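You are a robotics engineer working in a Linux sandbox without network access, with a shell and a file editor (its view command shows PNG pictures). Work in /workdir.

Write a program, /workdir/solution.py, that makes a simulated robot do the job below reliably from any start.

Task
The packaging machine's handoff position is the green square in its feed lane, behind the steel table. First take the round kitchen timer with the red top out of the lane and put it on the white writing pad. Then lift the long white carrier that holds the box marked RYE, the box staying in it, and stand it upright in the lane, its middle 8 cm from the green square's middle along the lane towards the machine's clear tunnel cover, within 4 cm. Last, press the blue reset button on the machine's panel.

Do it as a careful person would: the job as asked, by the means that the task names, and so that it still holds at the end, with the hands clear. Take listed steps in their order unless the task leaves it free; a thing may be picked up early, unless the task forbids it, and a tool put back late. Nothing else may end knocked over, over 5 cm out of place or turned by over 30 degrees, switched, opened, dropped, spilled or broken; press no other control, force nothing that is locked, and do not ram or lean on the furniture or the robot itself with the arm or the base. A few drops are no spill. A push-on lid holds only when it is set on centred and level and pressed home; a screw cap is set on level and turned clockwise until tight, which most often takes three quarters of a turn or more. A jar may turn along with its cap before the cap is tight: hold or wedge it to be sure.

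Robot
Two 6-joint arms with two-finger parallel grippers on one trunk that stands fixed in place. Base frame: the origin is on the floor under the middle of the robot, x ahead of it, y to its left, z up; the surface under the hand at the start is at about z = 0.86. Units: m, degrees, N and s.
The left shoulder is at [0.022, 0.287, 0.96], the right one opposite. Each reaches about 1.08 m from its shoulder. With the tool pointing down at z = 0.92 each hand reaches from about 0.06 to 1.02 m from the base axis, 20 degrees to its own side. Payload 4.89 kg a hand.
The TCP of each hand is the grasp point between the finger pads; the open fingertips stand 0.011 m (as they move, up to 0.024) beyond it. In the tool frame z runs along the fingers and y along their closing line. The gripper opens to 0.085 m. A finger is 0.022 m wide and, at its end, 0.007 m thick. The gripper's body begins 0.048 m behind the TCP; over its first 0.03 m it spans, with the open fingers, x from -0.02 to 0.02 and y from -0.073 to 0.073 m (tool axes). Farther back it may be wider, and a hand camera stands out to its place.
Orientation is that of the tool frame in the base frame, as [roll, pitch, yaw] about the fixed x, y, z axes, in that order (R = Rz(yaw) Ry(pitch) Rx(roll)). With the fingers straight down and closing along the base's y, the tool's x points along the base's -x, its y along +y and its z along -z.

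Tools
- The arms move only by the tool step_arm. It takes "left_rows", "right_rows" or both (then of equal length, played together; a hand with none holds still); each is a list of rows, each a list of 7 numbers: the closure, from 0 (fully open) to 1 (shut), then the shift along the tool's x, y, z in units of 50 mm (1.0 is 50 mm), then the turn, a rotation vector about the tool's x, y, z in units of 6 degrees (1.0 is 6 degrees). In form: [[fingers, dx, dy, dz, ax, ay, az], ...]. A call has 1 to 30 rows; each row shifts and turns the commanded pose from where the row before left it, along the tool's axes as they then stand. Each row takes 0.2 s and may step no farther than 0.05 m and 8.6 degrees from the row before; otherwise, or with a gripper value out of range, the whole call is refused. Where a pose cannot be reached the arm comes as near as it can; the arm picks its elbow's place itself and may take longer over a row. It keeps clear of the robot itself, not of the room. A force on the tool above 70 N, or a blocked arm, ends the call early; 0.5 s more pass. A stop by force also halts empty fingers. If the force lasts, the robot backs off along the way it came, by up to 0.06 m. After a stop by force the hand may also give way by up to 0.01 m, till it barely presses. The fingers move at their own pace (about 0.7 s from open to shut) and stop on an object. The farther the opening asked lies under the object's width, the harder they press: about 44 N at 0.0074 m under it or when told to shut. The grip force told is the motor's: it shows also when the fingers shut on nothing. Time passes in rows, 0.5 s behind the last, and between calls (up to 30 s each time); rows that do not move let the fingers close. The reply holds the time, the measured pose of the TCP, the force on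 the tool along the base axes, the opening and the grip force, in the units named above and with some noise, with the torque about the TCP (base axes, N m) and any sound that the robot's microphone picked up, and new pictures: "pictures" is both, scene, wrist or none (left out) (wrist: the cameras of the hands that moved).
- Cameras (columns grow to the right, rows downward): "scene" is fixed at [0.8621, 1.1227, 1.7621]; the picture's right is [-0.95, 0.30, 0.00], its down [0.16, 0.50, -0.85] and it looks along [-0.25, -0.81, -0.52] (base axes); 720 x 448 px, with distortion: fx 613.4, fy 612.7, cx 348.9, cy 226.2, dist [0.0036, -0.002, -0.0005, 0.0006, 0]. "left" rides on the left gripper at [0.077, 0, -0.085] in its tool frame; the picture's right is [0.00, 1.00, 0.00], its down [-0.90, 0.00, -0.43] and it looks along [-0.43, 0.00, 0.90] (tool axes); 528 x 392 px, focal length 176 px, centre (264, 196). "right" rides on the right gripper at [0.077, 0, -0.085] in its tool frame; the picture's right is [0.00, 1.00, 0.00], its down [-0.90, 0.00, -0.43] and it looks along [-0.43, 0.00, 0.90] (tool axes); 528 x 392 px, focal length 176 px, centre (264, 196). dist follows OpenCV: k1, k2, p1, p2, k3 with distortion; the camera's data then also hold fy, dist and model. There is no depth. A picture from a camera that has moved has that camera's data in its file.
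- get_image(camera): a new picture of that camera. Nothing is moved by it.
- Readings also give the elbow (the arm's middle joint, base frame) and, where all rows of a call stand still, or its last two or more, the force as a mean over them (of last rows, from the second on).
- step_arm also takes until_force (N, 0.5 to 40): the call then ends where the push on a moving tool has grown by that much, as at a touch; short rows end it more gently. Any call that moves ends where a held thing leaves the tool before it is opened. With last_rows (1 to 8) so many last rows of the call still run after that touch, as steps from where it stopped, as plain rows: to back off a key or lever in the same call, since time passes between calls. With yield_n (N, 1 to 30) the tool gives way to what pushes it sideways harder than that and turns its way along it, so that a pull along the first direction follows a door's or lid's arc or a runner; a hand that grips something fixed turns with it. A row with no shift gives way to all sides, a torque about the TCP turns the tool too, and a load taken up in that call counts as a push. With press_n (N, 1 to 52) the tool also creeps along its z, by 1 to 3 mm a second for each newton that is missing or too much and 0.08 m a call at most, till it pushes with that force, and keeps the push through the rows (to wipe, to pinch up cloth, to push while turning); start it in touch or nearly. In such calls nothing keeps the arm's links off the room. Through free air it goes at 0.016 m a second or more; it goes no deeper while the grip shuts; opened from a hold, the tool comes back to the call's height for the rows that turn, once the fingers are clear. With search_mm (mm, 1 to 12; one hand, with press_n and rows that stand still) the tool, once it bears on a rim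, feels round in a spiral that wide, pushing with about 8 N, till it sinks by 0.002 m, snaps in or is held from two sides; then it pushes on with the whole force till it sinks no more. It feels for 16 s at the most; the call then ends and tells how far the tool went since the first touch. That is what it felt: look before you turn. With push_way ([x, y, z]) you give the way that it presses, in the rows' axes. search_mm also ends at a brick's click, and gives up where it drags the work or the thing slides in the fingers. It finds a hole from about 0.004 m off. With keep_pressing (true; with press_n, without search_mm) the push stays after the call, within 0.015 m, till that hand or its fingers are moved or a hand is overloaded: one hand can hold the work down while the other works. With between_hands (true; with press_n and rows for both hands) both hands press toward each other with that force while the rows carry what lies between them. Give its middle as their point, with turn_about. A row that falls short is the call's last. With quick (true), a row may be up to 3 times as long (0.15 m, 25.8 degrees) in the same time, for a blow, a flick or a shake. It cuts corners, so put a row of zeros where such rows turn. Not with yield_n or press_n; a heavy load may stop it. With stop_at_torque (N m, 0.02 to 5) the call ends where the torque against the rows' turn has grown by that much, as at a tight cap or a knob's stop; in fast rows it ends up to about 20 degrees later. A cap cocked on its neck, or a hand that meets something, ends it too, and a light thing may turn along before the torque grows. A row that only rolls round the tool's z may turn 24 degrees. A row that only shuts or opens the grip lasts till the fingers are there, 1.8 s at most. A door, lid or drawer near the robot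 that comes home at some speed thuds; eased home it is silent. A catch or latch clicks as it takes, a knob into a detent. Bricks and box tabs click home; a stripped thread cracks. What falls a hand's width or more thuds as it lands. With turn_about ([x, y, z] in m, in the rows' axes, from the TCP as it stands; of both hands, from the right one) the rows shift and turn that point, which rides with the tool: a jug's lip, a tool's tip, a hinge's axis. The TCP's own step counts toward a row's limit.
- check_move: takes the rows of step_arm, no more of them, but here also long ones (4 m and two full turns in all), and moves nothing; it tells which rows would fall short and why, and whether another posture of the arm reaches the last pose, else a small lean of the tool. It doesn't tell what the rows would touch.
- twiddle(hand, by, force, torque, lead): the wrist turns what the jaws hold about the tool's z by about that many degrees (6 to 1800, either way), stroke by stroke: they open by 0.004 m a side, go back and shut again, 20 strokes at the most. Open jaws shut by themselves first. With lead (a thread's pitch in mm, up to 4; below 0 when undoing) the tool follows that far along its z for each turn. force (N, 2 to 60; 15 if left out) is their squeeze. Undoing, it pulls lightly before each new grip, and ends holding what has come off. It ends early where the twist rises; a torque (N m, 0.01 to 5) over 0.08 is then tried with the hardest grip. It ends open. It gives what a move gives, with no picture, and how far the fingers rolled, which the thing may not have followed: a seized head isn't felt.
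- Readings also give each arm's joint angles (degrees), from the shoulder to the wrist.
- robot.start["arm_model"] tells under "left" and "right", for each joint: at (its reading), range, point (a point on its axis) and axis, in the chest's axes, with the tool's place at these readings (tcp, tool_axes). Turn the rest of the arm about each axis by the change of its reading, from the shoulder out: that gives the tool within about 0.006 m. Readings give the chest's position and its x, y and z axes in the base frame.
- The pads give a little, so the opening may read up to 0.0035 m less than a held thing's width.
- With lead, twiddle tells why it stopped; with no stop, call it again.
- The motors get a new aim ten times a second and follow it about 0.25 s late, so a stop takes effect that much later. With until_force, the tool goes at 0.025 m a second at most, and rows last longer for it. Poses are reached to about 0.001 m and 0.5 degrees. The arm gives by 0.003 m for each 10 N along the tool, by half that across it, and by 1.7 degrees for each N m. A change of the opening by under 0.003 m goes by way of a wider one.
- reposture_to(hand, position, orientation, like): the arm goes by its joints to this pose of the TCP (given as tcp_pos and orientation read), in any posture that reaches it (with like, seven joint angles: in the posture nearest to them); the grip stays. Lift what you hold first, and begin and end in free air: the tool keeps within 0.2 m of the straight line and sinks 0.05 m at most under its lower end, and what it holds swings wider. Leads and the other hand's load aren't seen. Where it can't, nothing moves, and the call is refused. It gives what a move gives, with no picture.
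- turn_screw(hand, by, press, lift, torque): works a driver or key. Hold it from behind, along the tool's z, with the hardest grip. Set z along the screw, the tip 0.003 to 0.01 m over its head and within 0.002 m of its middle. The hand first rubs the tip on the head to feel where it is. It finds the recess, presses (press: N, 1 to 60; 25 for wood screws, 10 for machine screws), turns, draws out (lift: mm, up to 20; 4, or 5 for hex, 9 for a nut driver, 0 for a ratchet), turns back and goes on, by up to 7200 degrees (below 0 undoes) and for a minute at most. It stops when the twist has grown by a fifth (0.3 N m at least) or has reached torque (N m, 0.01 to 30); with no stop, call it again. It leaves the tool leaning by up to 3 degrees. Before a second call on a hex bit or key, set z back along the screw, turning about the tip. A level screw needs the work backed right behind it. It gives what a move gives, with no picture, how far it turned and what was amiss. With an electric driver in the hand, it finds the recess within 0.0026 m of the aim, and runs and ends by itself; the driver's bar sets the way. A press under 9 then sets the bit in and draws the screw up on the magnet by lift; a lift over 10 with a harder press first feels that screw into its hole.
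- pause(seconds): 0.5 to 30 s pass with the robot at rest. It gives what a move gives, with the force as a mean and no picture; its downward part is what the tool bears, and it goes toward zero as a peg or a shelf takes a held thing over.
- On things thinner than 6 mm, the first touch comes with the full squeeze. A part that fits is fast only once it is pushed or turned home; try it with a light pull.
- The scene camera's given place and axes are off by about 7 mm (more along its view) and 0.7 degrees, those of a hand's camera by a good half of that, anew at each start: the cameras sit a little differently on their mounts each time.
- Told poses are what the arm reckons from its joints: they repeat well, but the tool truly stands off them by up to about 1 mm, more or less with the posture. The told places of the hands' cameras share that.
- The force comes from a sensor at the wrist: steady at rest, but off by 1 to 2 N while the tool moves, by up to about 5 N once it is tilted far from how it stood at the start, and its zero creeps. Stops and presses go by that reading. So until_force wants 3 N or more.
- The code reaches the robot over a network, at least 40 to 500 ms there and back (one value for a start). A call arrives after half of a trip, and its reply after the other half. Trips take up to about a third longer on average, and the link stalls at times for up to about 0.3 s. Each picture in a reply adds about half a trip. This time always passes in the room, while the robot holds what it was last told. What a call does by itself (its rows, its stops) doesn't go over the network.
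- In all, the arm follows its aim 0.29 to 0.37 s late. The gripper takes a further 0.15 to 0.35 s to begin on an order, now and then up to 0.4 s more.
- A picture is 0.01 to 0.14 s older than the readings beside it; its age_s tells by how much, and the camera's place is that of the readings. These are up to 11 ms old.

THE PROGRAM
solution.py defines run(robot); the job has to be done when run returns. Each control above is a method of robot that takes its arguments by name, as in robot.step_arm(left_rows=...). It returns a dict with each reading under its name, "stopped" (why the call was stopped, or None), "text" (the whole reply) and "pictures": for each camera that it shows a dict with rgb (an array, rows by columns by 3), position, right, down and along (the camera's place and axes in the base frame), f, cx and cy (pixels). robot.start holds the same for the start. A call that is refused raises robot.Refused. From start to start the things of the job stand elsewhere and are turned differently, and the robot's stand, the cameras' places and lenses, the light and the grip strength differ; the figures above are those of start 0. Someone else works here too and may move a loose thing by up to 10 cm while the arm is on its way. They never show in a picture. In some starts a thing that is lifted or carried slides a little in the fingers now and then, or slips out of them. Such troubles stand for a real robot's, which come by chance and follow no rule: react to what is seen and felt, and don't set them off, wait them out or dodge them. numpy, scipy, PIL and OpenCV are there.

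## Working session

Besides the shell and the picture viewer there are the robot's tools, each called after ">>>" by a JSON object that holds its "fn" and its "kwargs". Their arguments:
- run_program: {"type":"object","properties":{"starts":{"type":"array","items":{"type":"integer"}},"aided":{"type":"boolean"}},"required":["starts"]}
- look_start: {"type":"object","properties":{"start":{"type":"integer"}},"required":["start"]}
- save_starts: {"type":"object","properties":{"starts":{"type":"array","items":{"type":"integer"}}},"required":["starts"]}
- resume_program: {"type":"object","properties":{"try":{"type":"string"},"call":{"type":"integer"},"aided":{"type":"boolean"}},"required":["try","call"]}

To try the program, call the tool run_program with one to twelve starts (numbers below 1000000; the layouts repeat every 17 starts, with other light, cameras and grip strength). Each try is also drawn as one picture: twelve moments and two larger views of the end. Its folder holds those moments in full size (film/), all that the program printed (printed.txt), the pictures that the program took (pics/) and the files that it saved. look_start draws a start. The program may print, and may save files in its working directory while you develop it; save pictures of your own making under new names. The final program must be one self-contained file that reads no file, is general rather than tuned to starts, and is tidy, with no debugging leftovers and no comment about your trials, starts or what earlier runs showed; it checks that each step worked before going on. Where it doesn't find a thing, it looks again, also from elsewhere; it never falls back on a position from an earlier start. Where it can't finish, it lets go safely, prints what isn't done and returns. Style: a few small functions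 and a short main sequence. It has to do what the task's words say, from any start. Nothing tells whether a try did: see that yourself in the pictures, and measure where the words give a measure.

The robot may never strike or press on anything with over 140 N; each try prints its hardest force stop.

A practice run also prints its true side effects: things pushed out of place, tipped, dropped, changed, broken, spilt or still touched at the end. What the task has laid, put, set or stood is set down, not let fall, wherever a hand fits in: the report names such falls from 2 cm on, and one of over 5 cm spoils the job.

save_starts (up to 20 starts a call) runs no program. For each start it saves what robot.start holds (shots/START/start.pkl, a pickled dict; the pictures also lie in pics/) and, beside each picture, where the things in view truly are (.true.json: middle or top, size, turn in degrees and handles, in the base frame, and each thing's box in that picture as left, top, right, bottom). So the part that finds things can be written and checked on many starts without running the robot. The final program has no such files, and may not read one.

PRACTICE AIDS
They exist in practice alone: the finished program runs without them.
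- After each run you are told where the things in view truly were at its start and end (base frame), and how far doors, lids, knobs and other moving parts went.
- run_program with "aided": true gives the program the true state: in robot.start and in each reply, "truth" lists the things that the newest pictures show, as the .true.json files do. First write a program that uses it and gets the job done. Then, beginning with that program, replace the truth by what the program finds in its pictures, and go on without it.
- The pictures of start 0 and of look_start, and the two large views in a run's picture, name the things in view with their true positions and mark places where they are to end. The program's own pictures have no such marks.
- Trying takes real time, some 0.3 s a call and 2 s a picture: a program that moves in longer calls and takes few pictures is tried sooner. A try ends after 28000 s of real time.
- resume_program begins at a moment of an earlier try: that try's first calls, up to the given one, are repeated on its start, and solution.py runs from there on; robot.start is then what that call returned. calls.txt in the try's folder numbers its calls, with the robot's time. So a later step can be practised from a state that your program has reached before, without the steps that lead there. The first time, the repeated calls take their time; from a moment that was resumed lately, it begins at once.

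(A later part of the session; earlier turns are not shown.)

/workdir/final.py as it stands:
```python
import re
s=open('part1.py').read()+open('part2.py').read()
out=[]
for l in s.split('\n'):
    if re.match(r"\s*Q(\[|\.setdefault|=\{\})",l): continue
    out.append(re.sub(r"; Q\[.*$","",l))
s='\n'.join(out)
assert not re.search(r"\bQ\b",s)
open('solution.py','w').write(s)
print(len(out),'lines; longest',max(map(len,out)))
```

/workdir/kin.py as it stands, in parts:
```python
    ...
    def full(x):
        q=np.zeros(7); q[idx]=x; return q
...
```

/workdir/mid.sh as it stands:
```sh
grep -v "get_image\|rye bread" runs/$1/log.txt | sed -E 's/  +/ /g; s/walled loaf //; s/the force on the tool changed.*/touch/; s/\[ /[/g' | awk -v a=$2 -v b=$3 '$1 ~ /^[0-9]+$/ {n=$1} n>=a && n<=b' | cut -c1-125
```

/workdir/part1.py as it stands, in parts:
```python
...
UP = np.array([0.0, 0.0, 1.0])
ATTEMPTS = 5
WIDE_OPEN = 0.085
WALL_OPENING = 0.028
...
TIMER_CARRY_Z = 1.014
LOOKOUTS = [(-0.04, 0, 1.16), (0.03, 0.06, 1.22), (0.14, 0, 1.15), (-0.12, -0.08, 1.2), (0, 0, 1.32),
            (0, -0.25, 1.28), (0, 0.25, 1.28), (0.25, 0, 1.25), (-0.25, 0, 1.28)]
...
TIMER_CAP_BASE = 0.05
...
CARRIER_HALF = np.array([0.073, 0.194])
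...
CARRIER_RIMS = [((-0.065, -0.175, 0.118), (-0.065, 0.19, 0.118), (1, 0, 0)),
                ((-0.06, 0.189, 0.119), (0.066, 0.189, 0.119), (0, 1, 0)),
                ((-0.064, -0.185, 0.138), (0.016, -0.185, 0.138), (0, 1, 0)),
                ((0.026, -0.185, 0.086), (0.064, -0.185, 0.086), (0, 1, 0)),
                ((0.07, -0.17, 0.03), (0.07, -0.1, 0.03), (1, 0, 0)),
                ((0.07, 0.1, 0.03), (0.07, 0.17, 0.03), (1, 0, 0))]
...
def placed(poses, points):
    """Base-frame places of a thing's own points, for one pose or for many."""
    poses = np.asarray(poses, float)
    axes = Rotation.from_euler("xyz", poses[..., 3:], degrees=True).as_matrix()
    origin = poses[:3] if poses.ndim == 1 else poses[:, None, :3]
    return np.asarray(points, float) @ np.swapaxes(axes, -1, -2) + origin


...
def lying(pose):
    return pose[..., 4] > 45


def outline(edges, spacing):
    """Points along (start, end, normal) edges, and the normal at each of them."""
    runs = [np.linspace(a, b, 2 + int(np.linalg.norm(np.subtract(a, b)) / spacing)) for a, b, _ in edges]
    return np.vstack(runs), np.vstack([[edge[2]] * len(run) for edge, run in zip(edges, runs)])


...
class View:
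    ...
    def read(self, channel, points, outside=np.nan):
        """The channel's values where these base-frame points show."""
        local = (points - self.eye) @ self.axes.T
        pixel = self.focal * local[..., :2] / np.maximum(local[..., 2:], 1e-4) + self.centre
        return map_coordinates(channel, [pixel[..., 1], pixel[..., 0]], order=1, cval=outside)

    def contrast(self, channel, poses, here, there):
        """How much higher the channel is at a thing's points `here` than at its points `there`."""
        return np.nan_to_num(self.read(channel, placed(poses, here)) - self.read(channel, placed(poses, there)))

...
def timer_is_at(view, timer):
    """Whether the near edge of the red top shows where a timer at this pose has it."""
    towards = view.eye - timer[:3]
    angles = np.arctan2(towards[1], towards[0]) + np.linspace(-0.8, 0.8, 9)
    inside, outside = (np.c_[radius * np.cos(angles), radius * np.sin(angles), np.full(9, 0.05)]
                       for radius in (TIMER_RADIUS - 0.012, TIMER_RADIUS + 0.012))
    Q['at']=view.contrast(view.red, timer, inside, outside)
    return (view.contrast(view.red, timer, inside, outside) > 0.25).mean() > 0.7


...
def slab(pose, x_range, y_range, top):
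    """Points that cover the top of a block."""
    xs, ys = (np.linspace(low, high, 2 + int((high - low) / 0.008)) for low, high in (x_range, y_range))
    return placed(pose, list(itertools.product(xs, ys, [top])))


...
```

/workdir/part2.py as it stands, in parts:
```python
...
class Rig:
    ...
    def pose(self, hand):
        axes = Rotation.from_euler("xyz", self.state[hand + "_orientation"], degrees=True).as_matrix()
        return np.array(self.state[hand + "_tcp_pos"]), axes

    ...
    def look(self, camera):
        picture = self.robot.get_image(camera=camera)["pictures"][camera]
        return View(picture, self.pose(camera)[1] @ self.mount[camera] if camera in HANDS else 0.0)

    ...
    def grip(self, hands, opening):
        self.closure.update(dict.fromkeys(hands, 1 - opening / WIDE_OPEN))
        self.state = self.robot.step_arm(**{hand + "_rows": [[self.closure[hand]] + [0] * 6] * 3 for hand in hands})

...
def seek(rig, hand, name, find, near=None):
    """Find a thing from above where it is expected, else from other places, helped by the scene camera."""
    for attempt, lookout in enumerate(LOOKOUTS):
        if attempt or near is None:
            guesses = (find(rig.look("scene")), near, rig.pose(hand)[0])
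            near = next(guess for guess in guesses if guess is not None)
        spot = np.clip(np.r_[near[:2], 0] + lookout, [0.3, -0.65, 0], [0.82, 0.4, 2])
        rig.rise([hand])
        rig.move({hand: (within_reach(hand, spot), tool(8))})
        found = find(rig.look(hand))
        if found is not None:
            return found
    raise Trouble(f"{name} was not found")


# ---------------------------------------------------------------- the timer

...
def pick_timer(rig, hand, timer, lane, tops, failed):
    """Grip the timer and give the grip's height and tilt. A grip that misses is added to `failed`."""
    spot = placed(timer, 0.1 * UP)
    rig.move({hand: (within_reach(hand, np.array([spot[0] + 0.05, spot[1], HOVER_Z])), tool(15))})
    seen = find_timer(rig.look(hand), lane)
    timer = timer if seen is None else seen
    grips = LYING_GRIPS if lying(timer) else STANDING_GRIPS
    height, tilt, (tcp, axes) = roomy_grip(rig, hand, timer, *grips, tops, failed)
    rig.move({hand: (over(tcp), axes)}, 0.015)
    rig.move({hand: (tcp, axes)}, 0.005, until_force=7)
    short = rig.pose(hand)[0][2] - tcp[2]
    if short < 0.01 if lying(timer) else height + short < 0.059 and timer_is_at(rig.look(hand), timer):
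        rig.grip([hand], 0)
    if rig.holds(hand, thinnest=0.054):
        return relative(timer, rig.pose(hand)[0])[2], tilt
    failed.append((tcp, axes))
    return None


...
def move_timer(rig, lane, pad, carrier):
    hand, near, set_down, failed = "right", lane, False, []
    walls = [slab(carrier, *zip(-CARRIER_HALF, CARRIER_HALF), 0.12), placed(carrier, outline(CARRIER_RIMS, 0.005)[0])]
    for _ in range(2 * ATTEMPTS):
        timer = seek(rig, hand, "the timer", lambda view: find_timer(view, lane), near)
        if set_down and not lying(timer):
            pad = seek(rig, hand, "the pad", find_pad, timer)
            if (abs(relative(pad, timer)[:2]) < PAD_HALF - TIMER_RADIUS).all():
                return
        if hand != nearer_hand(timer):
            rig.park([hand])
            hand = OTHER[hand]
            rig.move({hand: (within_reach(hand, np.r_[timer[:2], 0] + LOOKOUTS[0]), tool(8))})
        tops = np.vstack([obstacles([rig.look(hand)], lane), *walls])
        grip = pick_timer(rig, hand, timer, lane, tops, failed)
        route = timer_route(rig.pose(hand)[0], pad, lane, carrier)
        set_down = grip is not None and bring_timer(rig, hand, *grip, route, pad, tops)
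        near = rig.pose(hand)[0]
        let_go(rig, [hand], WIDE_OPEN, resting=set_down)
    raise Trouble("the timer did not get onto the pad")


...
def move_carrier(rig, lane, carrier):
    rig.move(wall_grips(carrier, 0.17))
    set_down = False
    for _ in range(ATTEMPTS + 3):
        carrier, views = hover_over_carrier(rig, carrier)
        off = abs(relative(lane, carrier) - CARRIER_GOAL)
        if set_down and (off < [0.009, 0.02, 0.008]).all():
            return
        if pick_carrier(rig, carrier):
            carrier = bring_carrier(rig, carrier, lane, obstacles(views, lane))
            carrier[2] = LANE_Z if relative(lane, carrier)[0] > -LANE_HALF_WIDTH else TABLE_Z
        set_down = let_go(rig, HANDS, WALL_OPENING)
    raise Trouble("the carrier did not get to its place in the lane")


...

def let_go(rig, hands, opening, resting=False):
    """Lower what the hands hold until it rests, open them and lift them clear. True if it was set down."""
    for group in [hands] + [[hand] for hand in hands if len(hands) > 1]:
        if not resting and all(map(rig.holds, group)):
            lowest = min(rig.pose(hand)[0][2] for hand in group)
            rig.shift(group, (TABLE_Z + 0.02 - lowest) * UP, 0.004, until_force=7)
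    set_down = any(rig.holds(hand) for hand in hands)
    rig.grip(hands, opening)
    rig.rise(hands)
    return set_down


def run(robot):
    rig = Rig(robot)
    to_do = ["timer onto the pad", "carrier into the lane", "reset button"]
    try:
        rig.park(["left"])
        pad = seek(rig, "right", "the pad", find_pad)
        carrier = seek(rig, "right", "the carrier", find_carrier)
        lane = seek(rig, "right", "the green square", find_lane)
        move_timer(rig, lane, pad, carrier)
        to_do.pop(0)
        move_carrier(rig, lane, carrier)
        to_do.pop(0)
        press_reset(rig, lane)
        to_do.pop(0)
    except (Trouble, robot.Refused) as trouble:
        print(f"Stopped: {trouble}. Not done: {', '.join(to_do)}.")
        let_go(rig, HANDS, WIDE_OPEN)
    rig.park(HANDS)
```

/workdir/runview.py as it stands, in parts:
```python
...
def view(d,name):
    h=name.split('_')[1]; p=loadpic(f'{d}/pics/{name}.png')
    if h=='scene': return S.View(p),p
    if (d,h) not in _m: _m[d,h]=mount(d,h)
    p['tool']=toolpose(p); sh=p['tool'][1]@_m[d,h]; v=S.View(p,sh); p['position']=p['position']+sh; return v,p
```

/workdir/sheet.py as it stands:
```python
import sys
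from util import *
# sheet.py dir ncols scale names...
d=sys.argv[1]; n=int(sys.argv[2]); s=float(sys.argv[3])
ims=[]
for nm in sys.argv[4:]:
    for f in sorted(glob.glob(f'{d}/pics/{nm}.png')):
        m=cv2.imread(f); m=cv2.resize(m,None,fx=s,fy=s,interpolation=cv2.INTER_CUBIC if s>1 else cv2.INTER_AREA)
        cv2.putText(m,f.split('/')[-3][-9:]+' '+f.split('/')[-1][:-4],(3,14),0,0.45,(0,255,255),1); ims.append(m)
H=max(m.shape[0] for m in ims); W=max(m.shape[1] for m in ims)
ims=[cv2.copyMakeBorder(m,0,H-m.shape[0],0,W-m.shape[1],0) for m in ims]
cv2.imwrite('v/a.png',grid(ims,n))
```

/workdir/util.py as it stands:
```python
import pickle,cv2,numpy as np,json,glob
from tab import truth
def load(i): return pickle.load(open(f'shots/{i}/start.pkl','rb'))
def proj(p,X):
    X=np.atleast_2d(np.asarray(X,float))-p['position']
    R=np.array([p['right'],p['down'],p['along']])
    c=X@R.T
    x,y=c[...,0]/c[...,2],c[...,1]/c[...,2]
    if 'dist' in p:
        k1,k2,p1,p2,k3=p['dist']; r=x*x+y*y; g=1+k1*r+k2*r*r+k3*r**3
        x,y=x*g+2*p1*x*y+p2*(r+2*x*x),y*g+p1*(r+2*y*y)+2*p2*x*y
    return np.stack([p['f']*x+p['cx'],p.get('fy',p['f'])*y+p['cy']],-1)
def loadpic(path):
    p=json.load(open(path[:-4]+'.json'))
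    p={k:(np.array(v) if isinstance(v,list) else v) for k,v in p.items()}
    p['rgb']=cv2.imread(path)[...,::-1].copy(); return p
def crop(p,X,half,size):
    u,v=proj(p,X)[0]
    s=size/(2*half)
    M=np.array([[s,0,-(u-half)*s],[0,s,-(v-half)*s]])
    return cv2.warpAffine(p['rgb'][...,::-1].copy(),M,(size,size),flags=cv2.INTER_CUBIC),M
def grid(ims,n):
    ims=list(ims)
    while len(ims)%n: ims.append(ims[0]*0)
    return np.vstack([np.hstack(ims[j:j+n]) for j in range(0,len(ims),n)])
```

```bash
cd /workdir && ls runs/019_start31/pics | grep png | head -16 | tr '\n' ' '; grep find_pad runs/019_start31/log.txt | grep -v None | cut -c1-150; python3 sheet.py runs/019_start31 3 1.0 004_right 007_right 013_right 016_right 002_scene; sh mid.sh 019_start28 22 46 | cut -c1-115
```

```text
000_left.png 000_right.png 000_scene.png 002_scene.png 004_right.png 005_scene.png 007_right.png 008_scene.png 010_right.png 011_scene.png 013_right.png 014_scene.png 016_right.png 017_scene.png 019_right.png 020_scene.png     find_pad [  0.3218   0.0713   0.868    0.       0.     245.3579] {'pad': [1.88, 1.48]} ERR [3.8 2.3]
    find_pad [  0.3173   0.0695   0.868    0.       0.     246.0266] {'pad': [2.15, 1.52]} ERR [-0.7  0.5]
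22 30.8 r [0.9038, -0.3941, 1.0352] [-180 15 -160] F [-0.2, 0.0, -1.4] M [-0.01, -0.06, 0.01] w 0.0612 20.1
 TRUE kitchen timer [0.903, -0.395, 0.982] 82.0 0
23 33.3 r [0.739, -0.3942, 1.0348] [180 15 -160] F [0.1, 0.0, 0.6] M [0.01, 0.01, 0.03] w 0.0 16.7
 ! stopped in row 7 (right hand): the held thing left the tool; the commanded pose is now the measured one
 TRUE kitchen timer [0.657, -0.457, 0.891] 158.0 90
24 34.9 l [0.4497, 0.5504, 1.2202] [180 0 180] F [0.0, 0.0, 0.0] M [0.0, -0.01, 0.03] w 0.0851 0.0
24 34.9 r [0.739, -0.3942, 1.0347] [180 15 -160] F [0.0, 0.1, 0.0] M [0.0, -0.03, 0.02] w 0.0 16.0
25 37.2 r [0.7391, -0.3942, 1.0347] [180 15 -160] F [0.3, 0.0, 0.4] M [0.02, 0.02, 0.02] w 0.0851 0.0
26 38.3 r [0.7389, -0.3942, 1.0798] [180 15 -160] F [0.4, -0.1, 0.0] M [0.02, 0.01, 0.02] w 0.0851 0.1
27 39.8 r [0.6992, -0.3944, 1.16] [-180 8 -180] F [0.3, 0.0, -0.3] M [0.0, 0.0, 0.0] w 0.0851 0.0
 find_timer [0.6495 -0.4718 0.895 0. 90. 69.078 ] {'timer': [[0.174, 0.773, 0.653, 0.0]]} ERR [-7.5 -14.8]
30 41.7 r [0.7354, -0.3776, 1.0506] [180 15 -180] F [0.5, -0.7, 0.3] M [0.11, 0.03, 0.04] w 0.0851 0.0
 find_timer [0.6494 -0.472 0.895 0. 90. 68.0266] {'timer': [[0.245, 0.826, 0.436, 0.001]]} ERR [-7.6 -15. ]
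 roomy_grip {'room': [1.014, 0.03, 40.0]} 
33 45.7 r [0.6604, -0.4442, 1.0497] [-180 -50 -112] F [2.3, -1.6, -1.0] M [0.11, 0.3, -0.36] w 0.0851 0.1
34 52.6 r [0.6608, -0.4446, 0.9053] [180 -50 -112] F [2.2, -1.4, 0.1] M [0.12, 0.34, -0.32] w 0.0851 0.5
 ! stopped in row 30 (right hand): touch
35 53.9 r [0.6607, -0.4445, 0.9054] [-180 -50 -112] F [2.0, -1.6, -0.5] M [0.1, 0.34, -0.33] w 0.0851 0.3
36 56.0 r [0.6612, -0.4443, 1.0789] [-180 -50 -112] F [1.9, -1.2, -1.5] M [0.03, 0.29, -0.31] w 0.0851 0.0
37 59.3 r [0.6215, -0.4449, 1.1605] [180 8 -180] F [0.3, -0.1, -0.2] M [0.04, 0.02, 0.0] w 0.0851 0.1
 find_timer [0.6506 -0.4721 0.895 0. 90. 70.0844] {'timer': [[0.106, 0.748, 0.273, 0.0]]} ERR [-6.4 -15.1]
40 61.7 r [0.7344, -0.3777, 1.0496] [180 15 -180] F [0.0, -0.2, 0.6] M [0.05, -0.02, 0.02] w 0.0851 0.1
 find_timer [0.6508 -0.4724 0.895 0. 90. 68.3403] {'timer': [[0.255, 0.845, 0.406, 0.001]]} ERR [-6.2 -15.4]
 roomy_grip {'room': [1.016, 0.03, 70.0]} 
43 65.2 r [0.6615, -0.445, 1.0506] [-180 -20 -112] F [0.9, -0.7, -0.8] M [0.09, 0.17, -0.09] w 0.0851 0.1
44 71.9 r [0.6624, -0.4447, 0.9032] [180 -20 -111] F [0.5, -0.3, 0.2] M [0.08, 0.08, -0.05] w 0.0851 0.0
45 73.1 r [0.6631, -0.4445, 0.9002] [180 -20 -111] F [2.4, -0.1, -0.1] M [0.07, 0.18, -0.12] w 0.0851 0.0
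 ! stopped in row 2 (right hand): touch
46 75.4 r [0.6625, -0.4452, 0.8997] [180 -20 -111] F [1.0, -0.5, -0.4] M [0.07, 0.17, -0.08] w 0.0616 21.3
```

View /workdir/v/a.png

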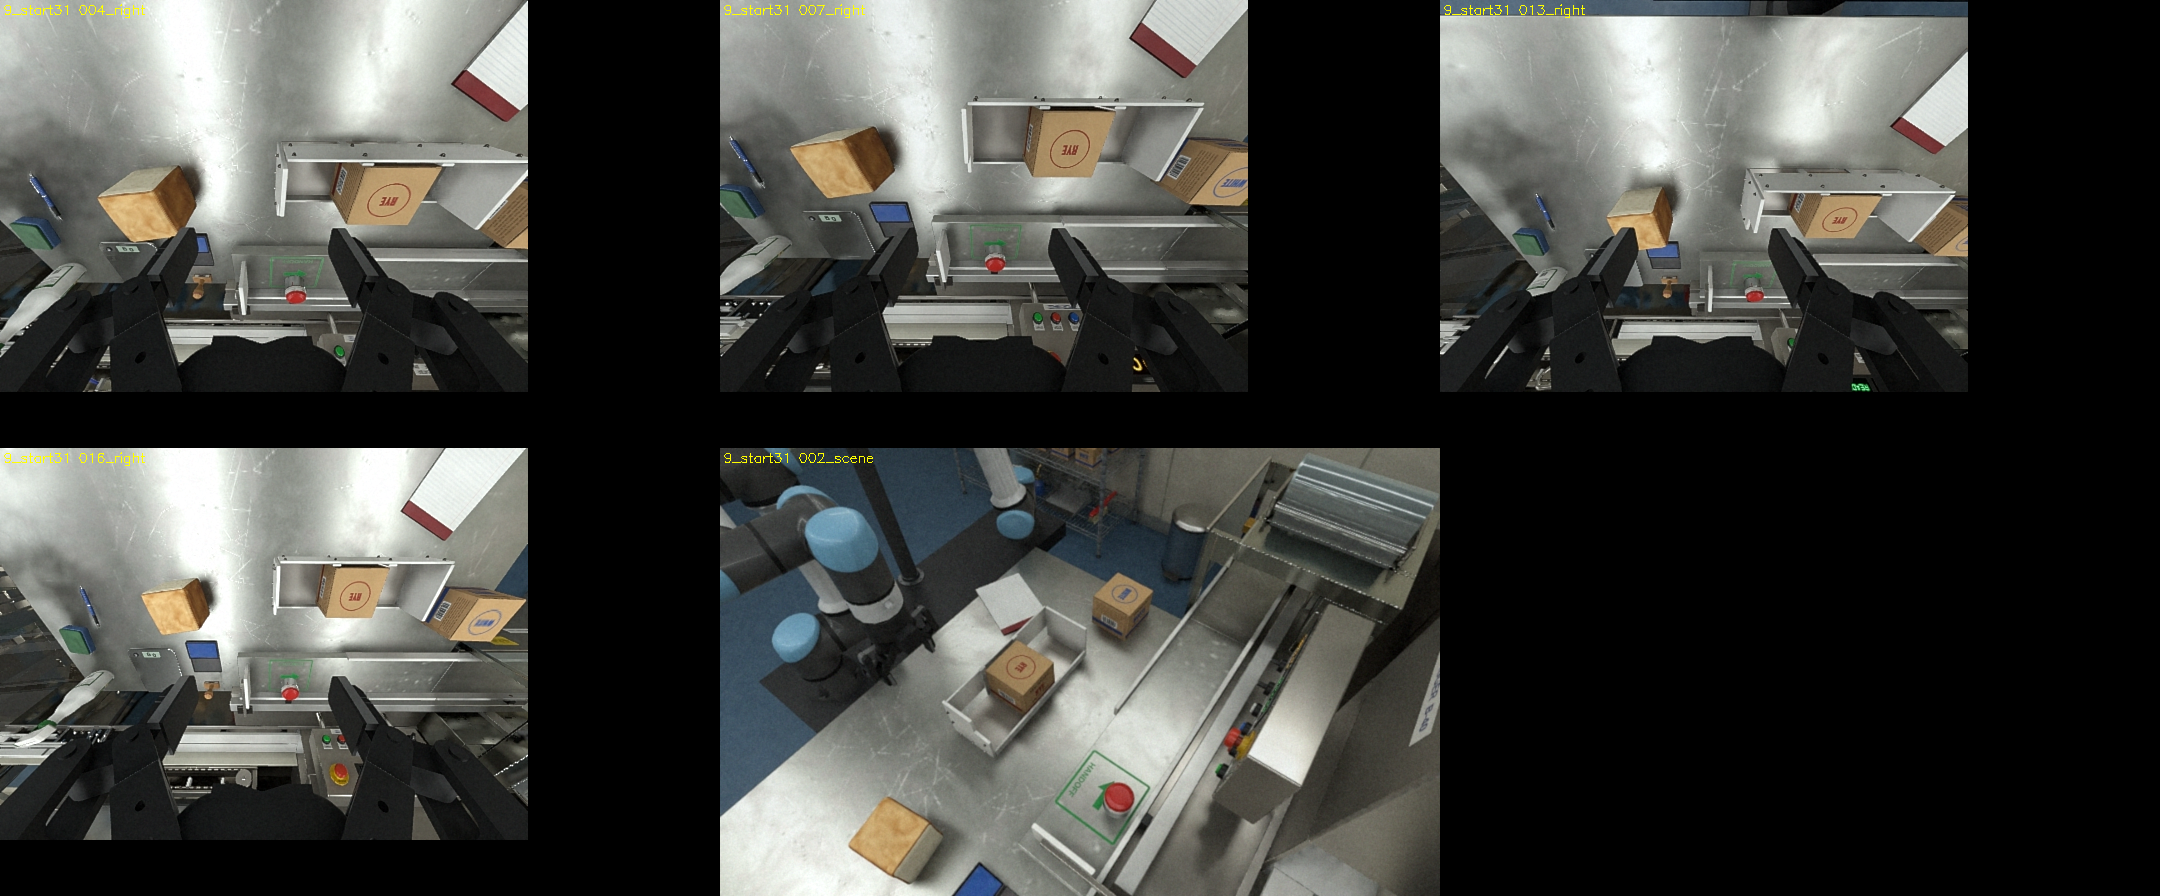

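```bash
cd /workdir && sh mid.sh 019_start31 47 86 | sed -E 's/ M \[[^]]*\]//' | cut -c1-100; echo; sh mid.sh 019_start29 76 140 | grep -A2 -B2 "TRUE" | grep -v "^--" | cut -c1-105 | sed -n 14,70p
```

```text
47 57.5 r [0.6704, 0.0943, 1.0375] [180 15 -160] F [0.4, -0.3, 0.9] w 0.0536 0.1
 ! heard: thud
 TRUE kitchen timer [0.603, 0.102, 0.879] -41.0 3
48 58.5 r [0.6619, 0.0932, 1.0345] [180 15 -160] F [2.6, -0.3, -0.4] w 0.0 20.0
 ! stopped in row 3 (right hand): the held thing left the tool; the commanded pose is now the measur
 TRUE kitchen timer [0.602, 0.101, 0.877] -40.0 0
49 60.1 l [0.4496, 0.5505, 1.2201] [180 0 180] F [-0.1, 0.9, 0.1] w 0.0853 0.0
49 60.1 r [0.6615, 0.0943, 1.0371] [180 15 -160] F [0.8, 0.4, 0.6] w 0.0 20.2
50 62.3 r [0.6615, 0.0943, 1.037] [180 15 -160] F [0.9, 0.2, 0.4] w 0.0853 0.0
51 63.5 r [0.6613, 0.0938, 1.0797] [180 15 -160] F [0.4, 0.1, -0.3] w 0.0853 0.0
52 65.0 r [0.621, 0.0944, 1.1597] [-180 8 -180] F [0.7, 0.1, 0.3] w 0.0853 0.2
 find_timer [0.6027 0.1019 0.864 0. 0. 0. ] {'timer': [[0.971, 0.0, 0.0, 0.097], [0.06, -0.012, 0.21
54 69.7 r [0.4487, -0.5492, 1.2179] [180 0 180] F [0.9, 0.1, 0.0] w 0.0853 0.0
55 73.1 l [0.5626, 0.1013, 1.1601] [180 8 -180] F [0.3, 0.8, 0.1] w 0.0853 0.0
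57 74.9 l [0.6531, 0.1017, 1.0498] [-180 15 180] F [-0.6, 0.3, 0.3] w 0.0853 0.0
 find_timer [0.6008 0.1011 0.864 0. 0. 0. ] {'timer': [[0.978, 0.0, 0.0, 0.111], [0.162, 0.081, 0.07
 roomy_grip {'room': [0.002, 0.055, 0.0]} 
60 79.0 l [0.6007, 0.1005, 1.0503] [180 0 105] F [0.5, 0.1, -0.9] w 0.0853 0.0
61 85.2 l [0.601, 0.1008, 0.9176] [-180 0 105] F [-0.1, 0.6, 0.4] w 0.0853 0.0
 timer_is_at {'at': [0.122, 0.021, -0.003, 0.011, 0.048, 0.25, 0.934, 1.168, 1.328]} 
63 86.8 l [0.601, 0.1008, 0.9178] [-180 0 105] F [0.6, 0.5, 0.2] w 0.0853 0.0
64 88.9 l [0.6009, 0.101, 1.0801] [-180 0 105] F [-0.2, 0.0, -0.7] w 0.0853 0.1
65 91.9 l [0.5614, 0.1009, 1.1602] [-180 8 -180] F [-0.2, 0.5, 0.2] w 0.0853 0.0
 find_timer [0.5996 0.1015 0.864 0. 0. 0. ] {'timer': [[0.982, 0.0, 0.0, 0.083], [0.098, 0.05, 0.195
68 94.8 l [0.6491, 0.1018, 1.0499] [180 15 180] F [-1.1, 0.4, 0.7] w 0.0853 0.1
 find_timer [0.6008 0.1008 0.864 0. 0. 0. ] {'timer': [[0.989, 0.0, 0.0, 0.103], [0.158, 0.077, 0.08
 roomy_grip {'room': [0.003, 0.055, 0.0]} 
71 100.0 l [0.601, 0.1009, 1.0501] [180 0 75] F [0.6, -0.1, -0.3] w 0.0853 0.2
72 106.1 l [0.6015, 0.1006, 0.9173] [-180 0 75] F [0.2, 0.3, 0.2] w 0.0853 0.0
 timer_is_at {'at': [1.008, 0.024, 0.018, -0.018, -0.028, 0.002, 0.005, -0.006, 0.006]} 
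74 107.7 l [0.6016, 0.1006, 0.9174] [-180 0 75] F [0.5, 0.4, -0.3] w 0.0853 0.1
75 109.9 l [0.6013, 0.1008, 1.08] [-180 0 75] F [0.8, 0.0, -0.1] w 0.0853 0.0
76 113.8 l [0.562, 0.1002, 1.1603] [180 8 -180] F [-0.2, 0.6, -0.1] w 0.0853 0.0
 find_timer [0.5996 0.1014 0.864 0. 0. 0. ] {'timer': [[0.984, 0.0, 0.0, 0.081], [0.1, 0.05, 0.158, 
79 116.5 l [0.6497, 0.1011, 1.0492] [180 15 -180] F [-0.8, 0.1, 0.7] w 0.0853 0.0
 find_timer [0.6008 0.1009 0.864 0. 0. 0. ] {'timer': [[0.989, 0.0, 0.0, 0.108], [0.179, 0.106, 0.07
 roomy_grip {'room': [0.004, 0.055, -12.0]} 
82 120.9 l [0.6009, 0.1009, 1.0498] [-180 -12 -105] F [0.3, 0.4, 0.5] w 0.0853 0.0
83 127.1 l [0.6008, 0.1009, 0.9206] [-180 -12 -105] F [0.0, 0.3, 0.6] w 0.0853 0.1
 timer_is_at {'at': [1.146, 1.035, 0.89, 0.768, 0.73, 0.694, 0.608, 0.65, 0.887]} 
85 129.9 l [0.6009, 0.1009, 0.9203] [-180 -12 -105] F [-0.3, 1.1, 0.9] w 0.0615 25.0
86 131.9 l [0.6013, 0.1009, 1.0494] [-180 -12 -105] F [0.4, 0.3, -1.9] w 0.0615 24.5
 TRUE kitchen timer [0.601, 0.101, 1.006] -40.0 0

 TRUE carrier [0.69, -0.242, 1.044] 0.0 0
86 157.2 l [0.8548, -0.0532, 1.0721] [-179 30 -179] F [-0.3, 4.1, 0.5] M [0.08, 0.16, 0.11] w 0.0164 2.1
86 157.2 r [0.856, -0.4239, 1.0852] [-178 15 -179] F [0.4, -5.1, -10.5] M [-1.12, -0.03, 0.0] w 0.0104 30
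 TRUE carrier [0.86, -0.243, 1.027] 0.0 6
87 159.2 l [0.8556, -0.0507, 1.0726] [-179 30 -179] F [0.1, 8.9, 1.6] M [-0.01, 0.12, 0.18] w 0.0088 30.9
88 160.3 l [0.8547, -0.0517, 1.0722] [-180 30 -179] F [1.0, 9.9, 2.3] M [-0.23, 0.19, 0.39] w 0.0088 30.5
89 163.7 l [0.6849, -0.0503, 1.0689] [-180 30 -180] F [1.4, 9.4, 2.3] M [-0.05, 0.21, 0.44] w 0.0084 31.0
89 163.7 r [0.6875, -0.4246, 1.0832] [-180 15 -180] F [-0.6, -10.6, -11.3] M [-1.24, 0.06, 0.23] w 0.0124
 TRUE carrier [0.692, -0.244, 1.022] 0.0 7
90 168.7 l [0.6858, -0.0485, 0.9967] [-180 30 -180] F [-0.2, -0.2, 2.1] M [-0.1, -0.06, 0.19] w 0.0084 31
90 168.7 r [0.6878, -0.4233, 1.0096] [-178 15 -179] F [-0.1, -1.6, -10.1] M [-0.73, 0.08, 0.13] w 0.0112 
 ! stopped in row 21 (right hand): touch
 TRUE carrier [0.693, -0.243, 0.949] 0.0 6
91 170.1 l [0.6857, -0.0489, 0.9966] [-180 30 -179] F [-0.5, 0.1, 3.2] M [-0.24, 0.07, 0.09] w 0.0084 30.
 ! stopped in row 3 (left hand): touch
92 173.4 r [0.6874, -0.4238, 0.9703] [179 15 180] F [0.9, -0.9, -8.5] M [-0.42, 0.05, -0.05] w 0.008 31.0
 ! stopped in row 13 (right hand): touch
 TRUE carrier [0.692, -0.238, 0.929] 0.0 0
93 175.6 l [0.6846, -0.0485, 0.9972] [180 30 180] F [0.1, 0.0, 2.2] M [0.04, 0.19, 0.02] w 0.0276 0.1
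93 175.6 r [0.6872, -0.4236, 0.9703] [-179 15 -179] F [0.7, -0.7, -1.9] M [0.1, 0.03, 0.02] w 0.0276 0.0
101 190.7 l [0.6877, -0.0496, 0.9884] [-180 30 -180] F [0.5, 4.5, 2.4] M [-0.4, 0.26, 0.24] w 0.0092 25.4
101 190.7 r [0.6862, -0.4244, 0.9997] [-178 15 -179] F [0.1, -5.9, -11.6] M [-0.86, -0.05, 0.1] w 0.0084 
 TRUE carrier [0.69, -0.241, 0.95] 0.0 3
102 192.6 l [0.6883, -0.0494, 0.9791] [-179 30 -179] F [-0.8, 5.0, 2.8] M [-0.43, 0.2, 0.04] w 0.008 30.5
102 192.6 r [0.686, -0.4245, 0.9835] [-178 15 -180] F [0.5, -5.9, -8.5] M [-0.22, -0.04, 0.06] w 0.008 30
 ! stopped in row 6 (left hand): touch
 TRUE carrier [0.691, -0.241, 0.937] 0.0 2
103 194.1 l [0.6882, -0.0498, 0.979] [-179 31 -179] F [-1.0, 3.5, 2.4] M [-0.34, -0.15, -0.02] w 0.008 31
 ! stopped in row 3 (left hand): touch
 TRUE carrier [0.691, -0.241, 0.935] 0.0 2
104 196.2 r [0.6862, -0.4253, 0.9684] [-179 15 -180] F [0.4, -2.8, -3.0] M [0.51, -0.03, 0.04] w 0.008 30
 ! stopped in row 7 (right hand): touch
 TRUE carrier [0.69, -0.24, 0.929] 0.0 0
105 198.2 l [0.6874, -0.05, 0.979] [-180 30 180] F [-0.3, 0.5, 3.2] M [-0.04, 0.2, -0.01] w 0.0276 0.1
105 198.2 r [0.6852, -0.4245, 0.9685] [-179 15 -180] F [0.8, -0.6, -1.8] M [0.09, 0.05, 0.02] w 0.0276 0.
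113 213.3 l [0.6852, -0.0513, 0.9861] [180 30 -180] F [-1.1, 4.0, -3.0] M [0.05, 0.26, -0.06] w 0.008 31.
113 213.3 r [0.6866, -0.4262, 1.0007] [-180 15 -180] F [1.5, -4.3, -7.4] M [0.1, -0.05, -0.23] w 0.008 30
 TRUE carrier [0.69, -0.241, 0.961] 0.0 0
114 214.5 l [0.6851, -0.0528, 0.9906] [180 30 -180] F [-1.3, 4.0, -3.4] M [0.3, 0.14, 0.09] w 0.008 31.1
114 214.5 r [0.687, -0.4279, 1.0037] [-180 15 -180] F [1.5, -5.4, -7.4] M [-0.01, 0.02, -0.22] w 0.008 31
 TRUE carrier [0.69, -0.243, 0.965] 0.0 0
115 215.6 l [0.6849, -0.0524, 0.9903] [180 30 -180] F [-0.3, 6.0, -3.1] M [0.26, 0.3, 0.18] w 0.008 30.9
115 215.6 r [0.6871, -0.4276, 1.0029] [-180 15 -180] F [0.9, -7.0, -6.8] M [0.0, -0.05, -0.17] w 0.008 31
116 217.5 l [0.6843, -0.0528, 1.0722] [-179 30 -179] F [0.6, 7.1, 1.7] M [-0.44, 0.15, 0.43] w 0.0084 31.
116 217.5 r [0.6865, -0.428, 1.0812] [-179 15 -179] F [0.0, -7.5, -11.6] M [-0.86, -0.02, -0.17] w 0.0084
 TRUE carrier [0.689, -0.244, 1.035] 0.0 2
117 223.8 l [0.6846, -0.0508, 0.9773] [-178 31 -179] F [-1.0, 1.7, 2.7] M [-0.09, 0.02, 0.04] w 0.008 31.
117 223.8 r [0.6871, -0.4262, 0.9813] [-178 15 -179] F [1.0, -1.5, -8.1] M [0.02, 0.12, 0.01] w 0.008 30.
 ! stopped in row 27 (left hand): touch
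 TRUE carrier [0.69, -0.242, 0.936] 0.0 2
118 225.2 l [0.6847, -0.051, 0.9773] [-178 31 -178] F [-0.3, -0.2, 3.7] M [0.04, 0.22, 0.04] w 0.008 30.9
 ! stopped in row 3 (left hand): touch
119 227.3 r [0.6871, -0.4262, 0.9681] [-179 15 -180] F [0.9, -1.6, -2.8] M [0.43, -0.18, 0.0] w 0.008 30.
 ! stopped in row 7 (right hand): touch
 TRUE carrier [0.69, -0.241, 0.929] 0.0 0
120 229.2 l [0.6845, -0.0511, 0.9774] [-179 31 -180] F [0.3, 1.3, 3.1] M [-0.14, 0.27, -0.07] w 0.0276 0.
120 229.2 r [0.6871, -0.4259, 0.9681] [-178 15 -179] F [0.8, -0.8, -1.7] M [0.12, 0.07, 0.03] w 0.0276 0.
```

```bash
cd /workdir && python3 - <<'EOF'
s=open('part1.py').read()
s=s.replace('''    """Whether the near edge of the red top shows where a timer at this pose has it."""''','''    """Whether the near edge of the red top shows where a timer standing here has it, unless a box hides it."""''')
s=s.replace("np.full(9, 0.05)]","np.full(9, TIMER_CAP_BASE)]")
s=s.replace("""    return (view.contrast(view.red, timer, inside, outside) > 0.25).mean() > 0.7
""","""    hidden = view.read(view.brown, placed(timer, inside), 0.0) > 0.5
    return ((view.contrast(view.red, timer, inside, outside) > 0.25) | hidden).mean() > 0.7
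""")
s=s.replace("ATTEMPTS = 5\n","AHEAD = np.array([0.5, 0.0])\nATTEMPTS = 5\nPICK_ATTEMPTS = 10\n")
s=s.replace("LOOKOUTS = [","# Places from which a hand looks for a thing: x and y from where it is expected, and z.\nLOOKOUTS = [")
open('part1.py','w').write(s)
s=open('part2.py').read()
s=s.replace('near, rig.pose(hand)[0])\n            near = next','near, AHEAD)\n            near = next')
s=s.replace("range(2 * ATTEMPTS)","range(PICK_ATTEMPTS)").replace("range(ATTEMPTS + 3)","range(PICK_ATTEMPTS)")
s=s.replace("""    if short < 0.01 if lying(timer) else height + short < 0.059 and timer_is_at(rig.look(hand), timer):
        rig.grip([hand], 0)
""","""    if lying(timer):
        between_fingers = short < 0.011
    else:
        between_fingers = height + short < 0.059 and timer_is_at(rig.look(hand), timer)
    if between_fingers:
        rig.grip([hand], 0)
""")
s=s.replace("""    walls = [slab(carrier, *zip(-CARRIER_HALF, CARRIER_HALF), 0.12), placed(carrier, outline(CARRIER_RIMS, 0.005)[0])]
""","""    walls = [slab(carrier, *zip(-CARRIER_HALF, CARRIER_HALF), 0.12),
             placed(carrier, outline(CARRIER_RIMS, 0.005)[0])]
""")
# let_go belongs with the moving helpers
a=s.index('def let_go('); b=s.index('def run(robot)')
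lg=s[a:b]; s=s[:a]+s[b:]
k=s.index('# ---------------------------------------------------------------- the timer')
s=s[:k]+lg+s[k:]
open('part2.py','w').write(s)
EOF
python3 final.py && python3 -c "import solution" && python3 - <<'EOF'
import ast,re
s=open('/workdir/solution.py').read()
names=[n.name for n in ast.walk(ast.parse(s)) if isinstance(n,(ast.FunctionDef,ast.ClassDef))]+re.findall(r'^([A-Z_]+) =',s,re.M)
print([n for n in names if len(re.findall(r'\b'+n+r'\b',s))<2]); print(re.findall(r'.*(?:open\(|truth|trial).*',s))
EOF
grep -n "AHEAD" solution.py
```

```text
753 lines; longest 116
[]
[]
19:AHEAD = np.array([0.5, 0.0])
432:            guesses = (find(rig.look("scene")), near, AHEAD)
```

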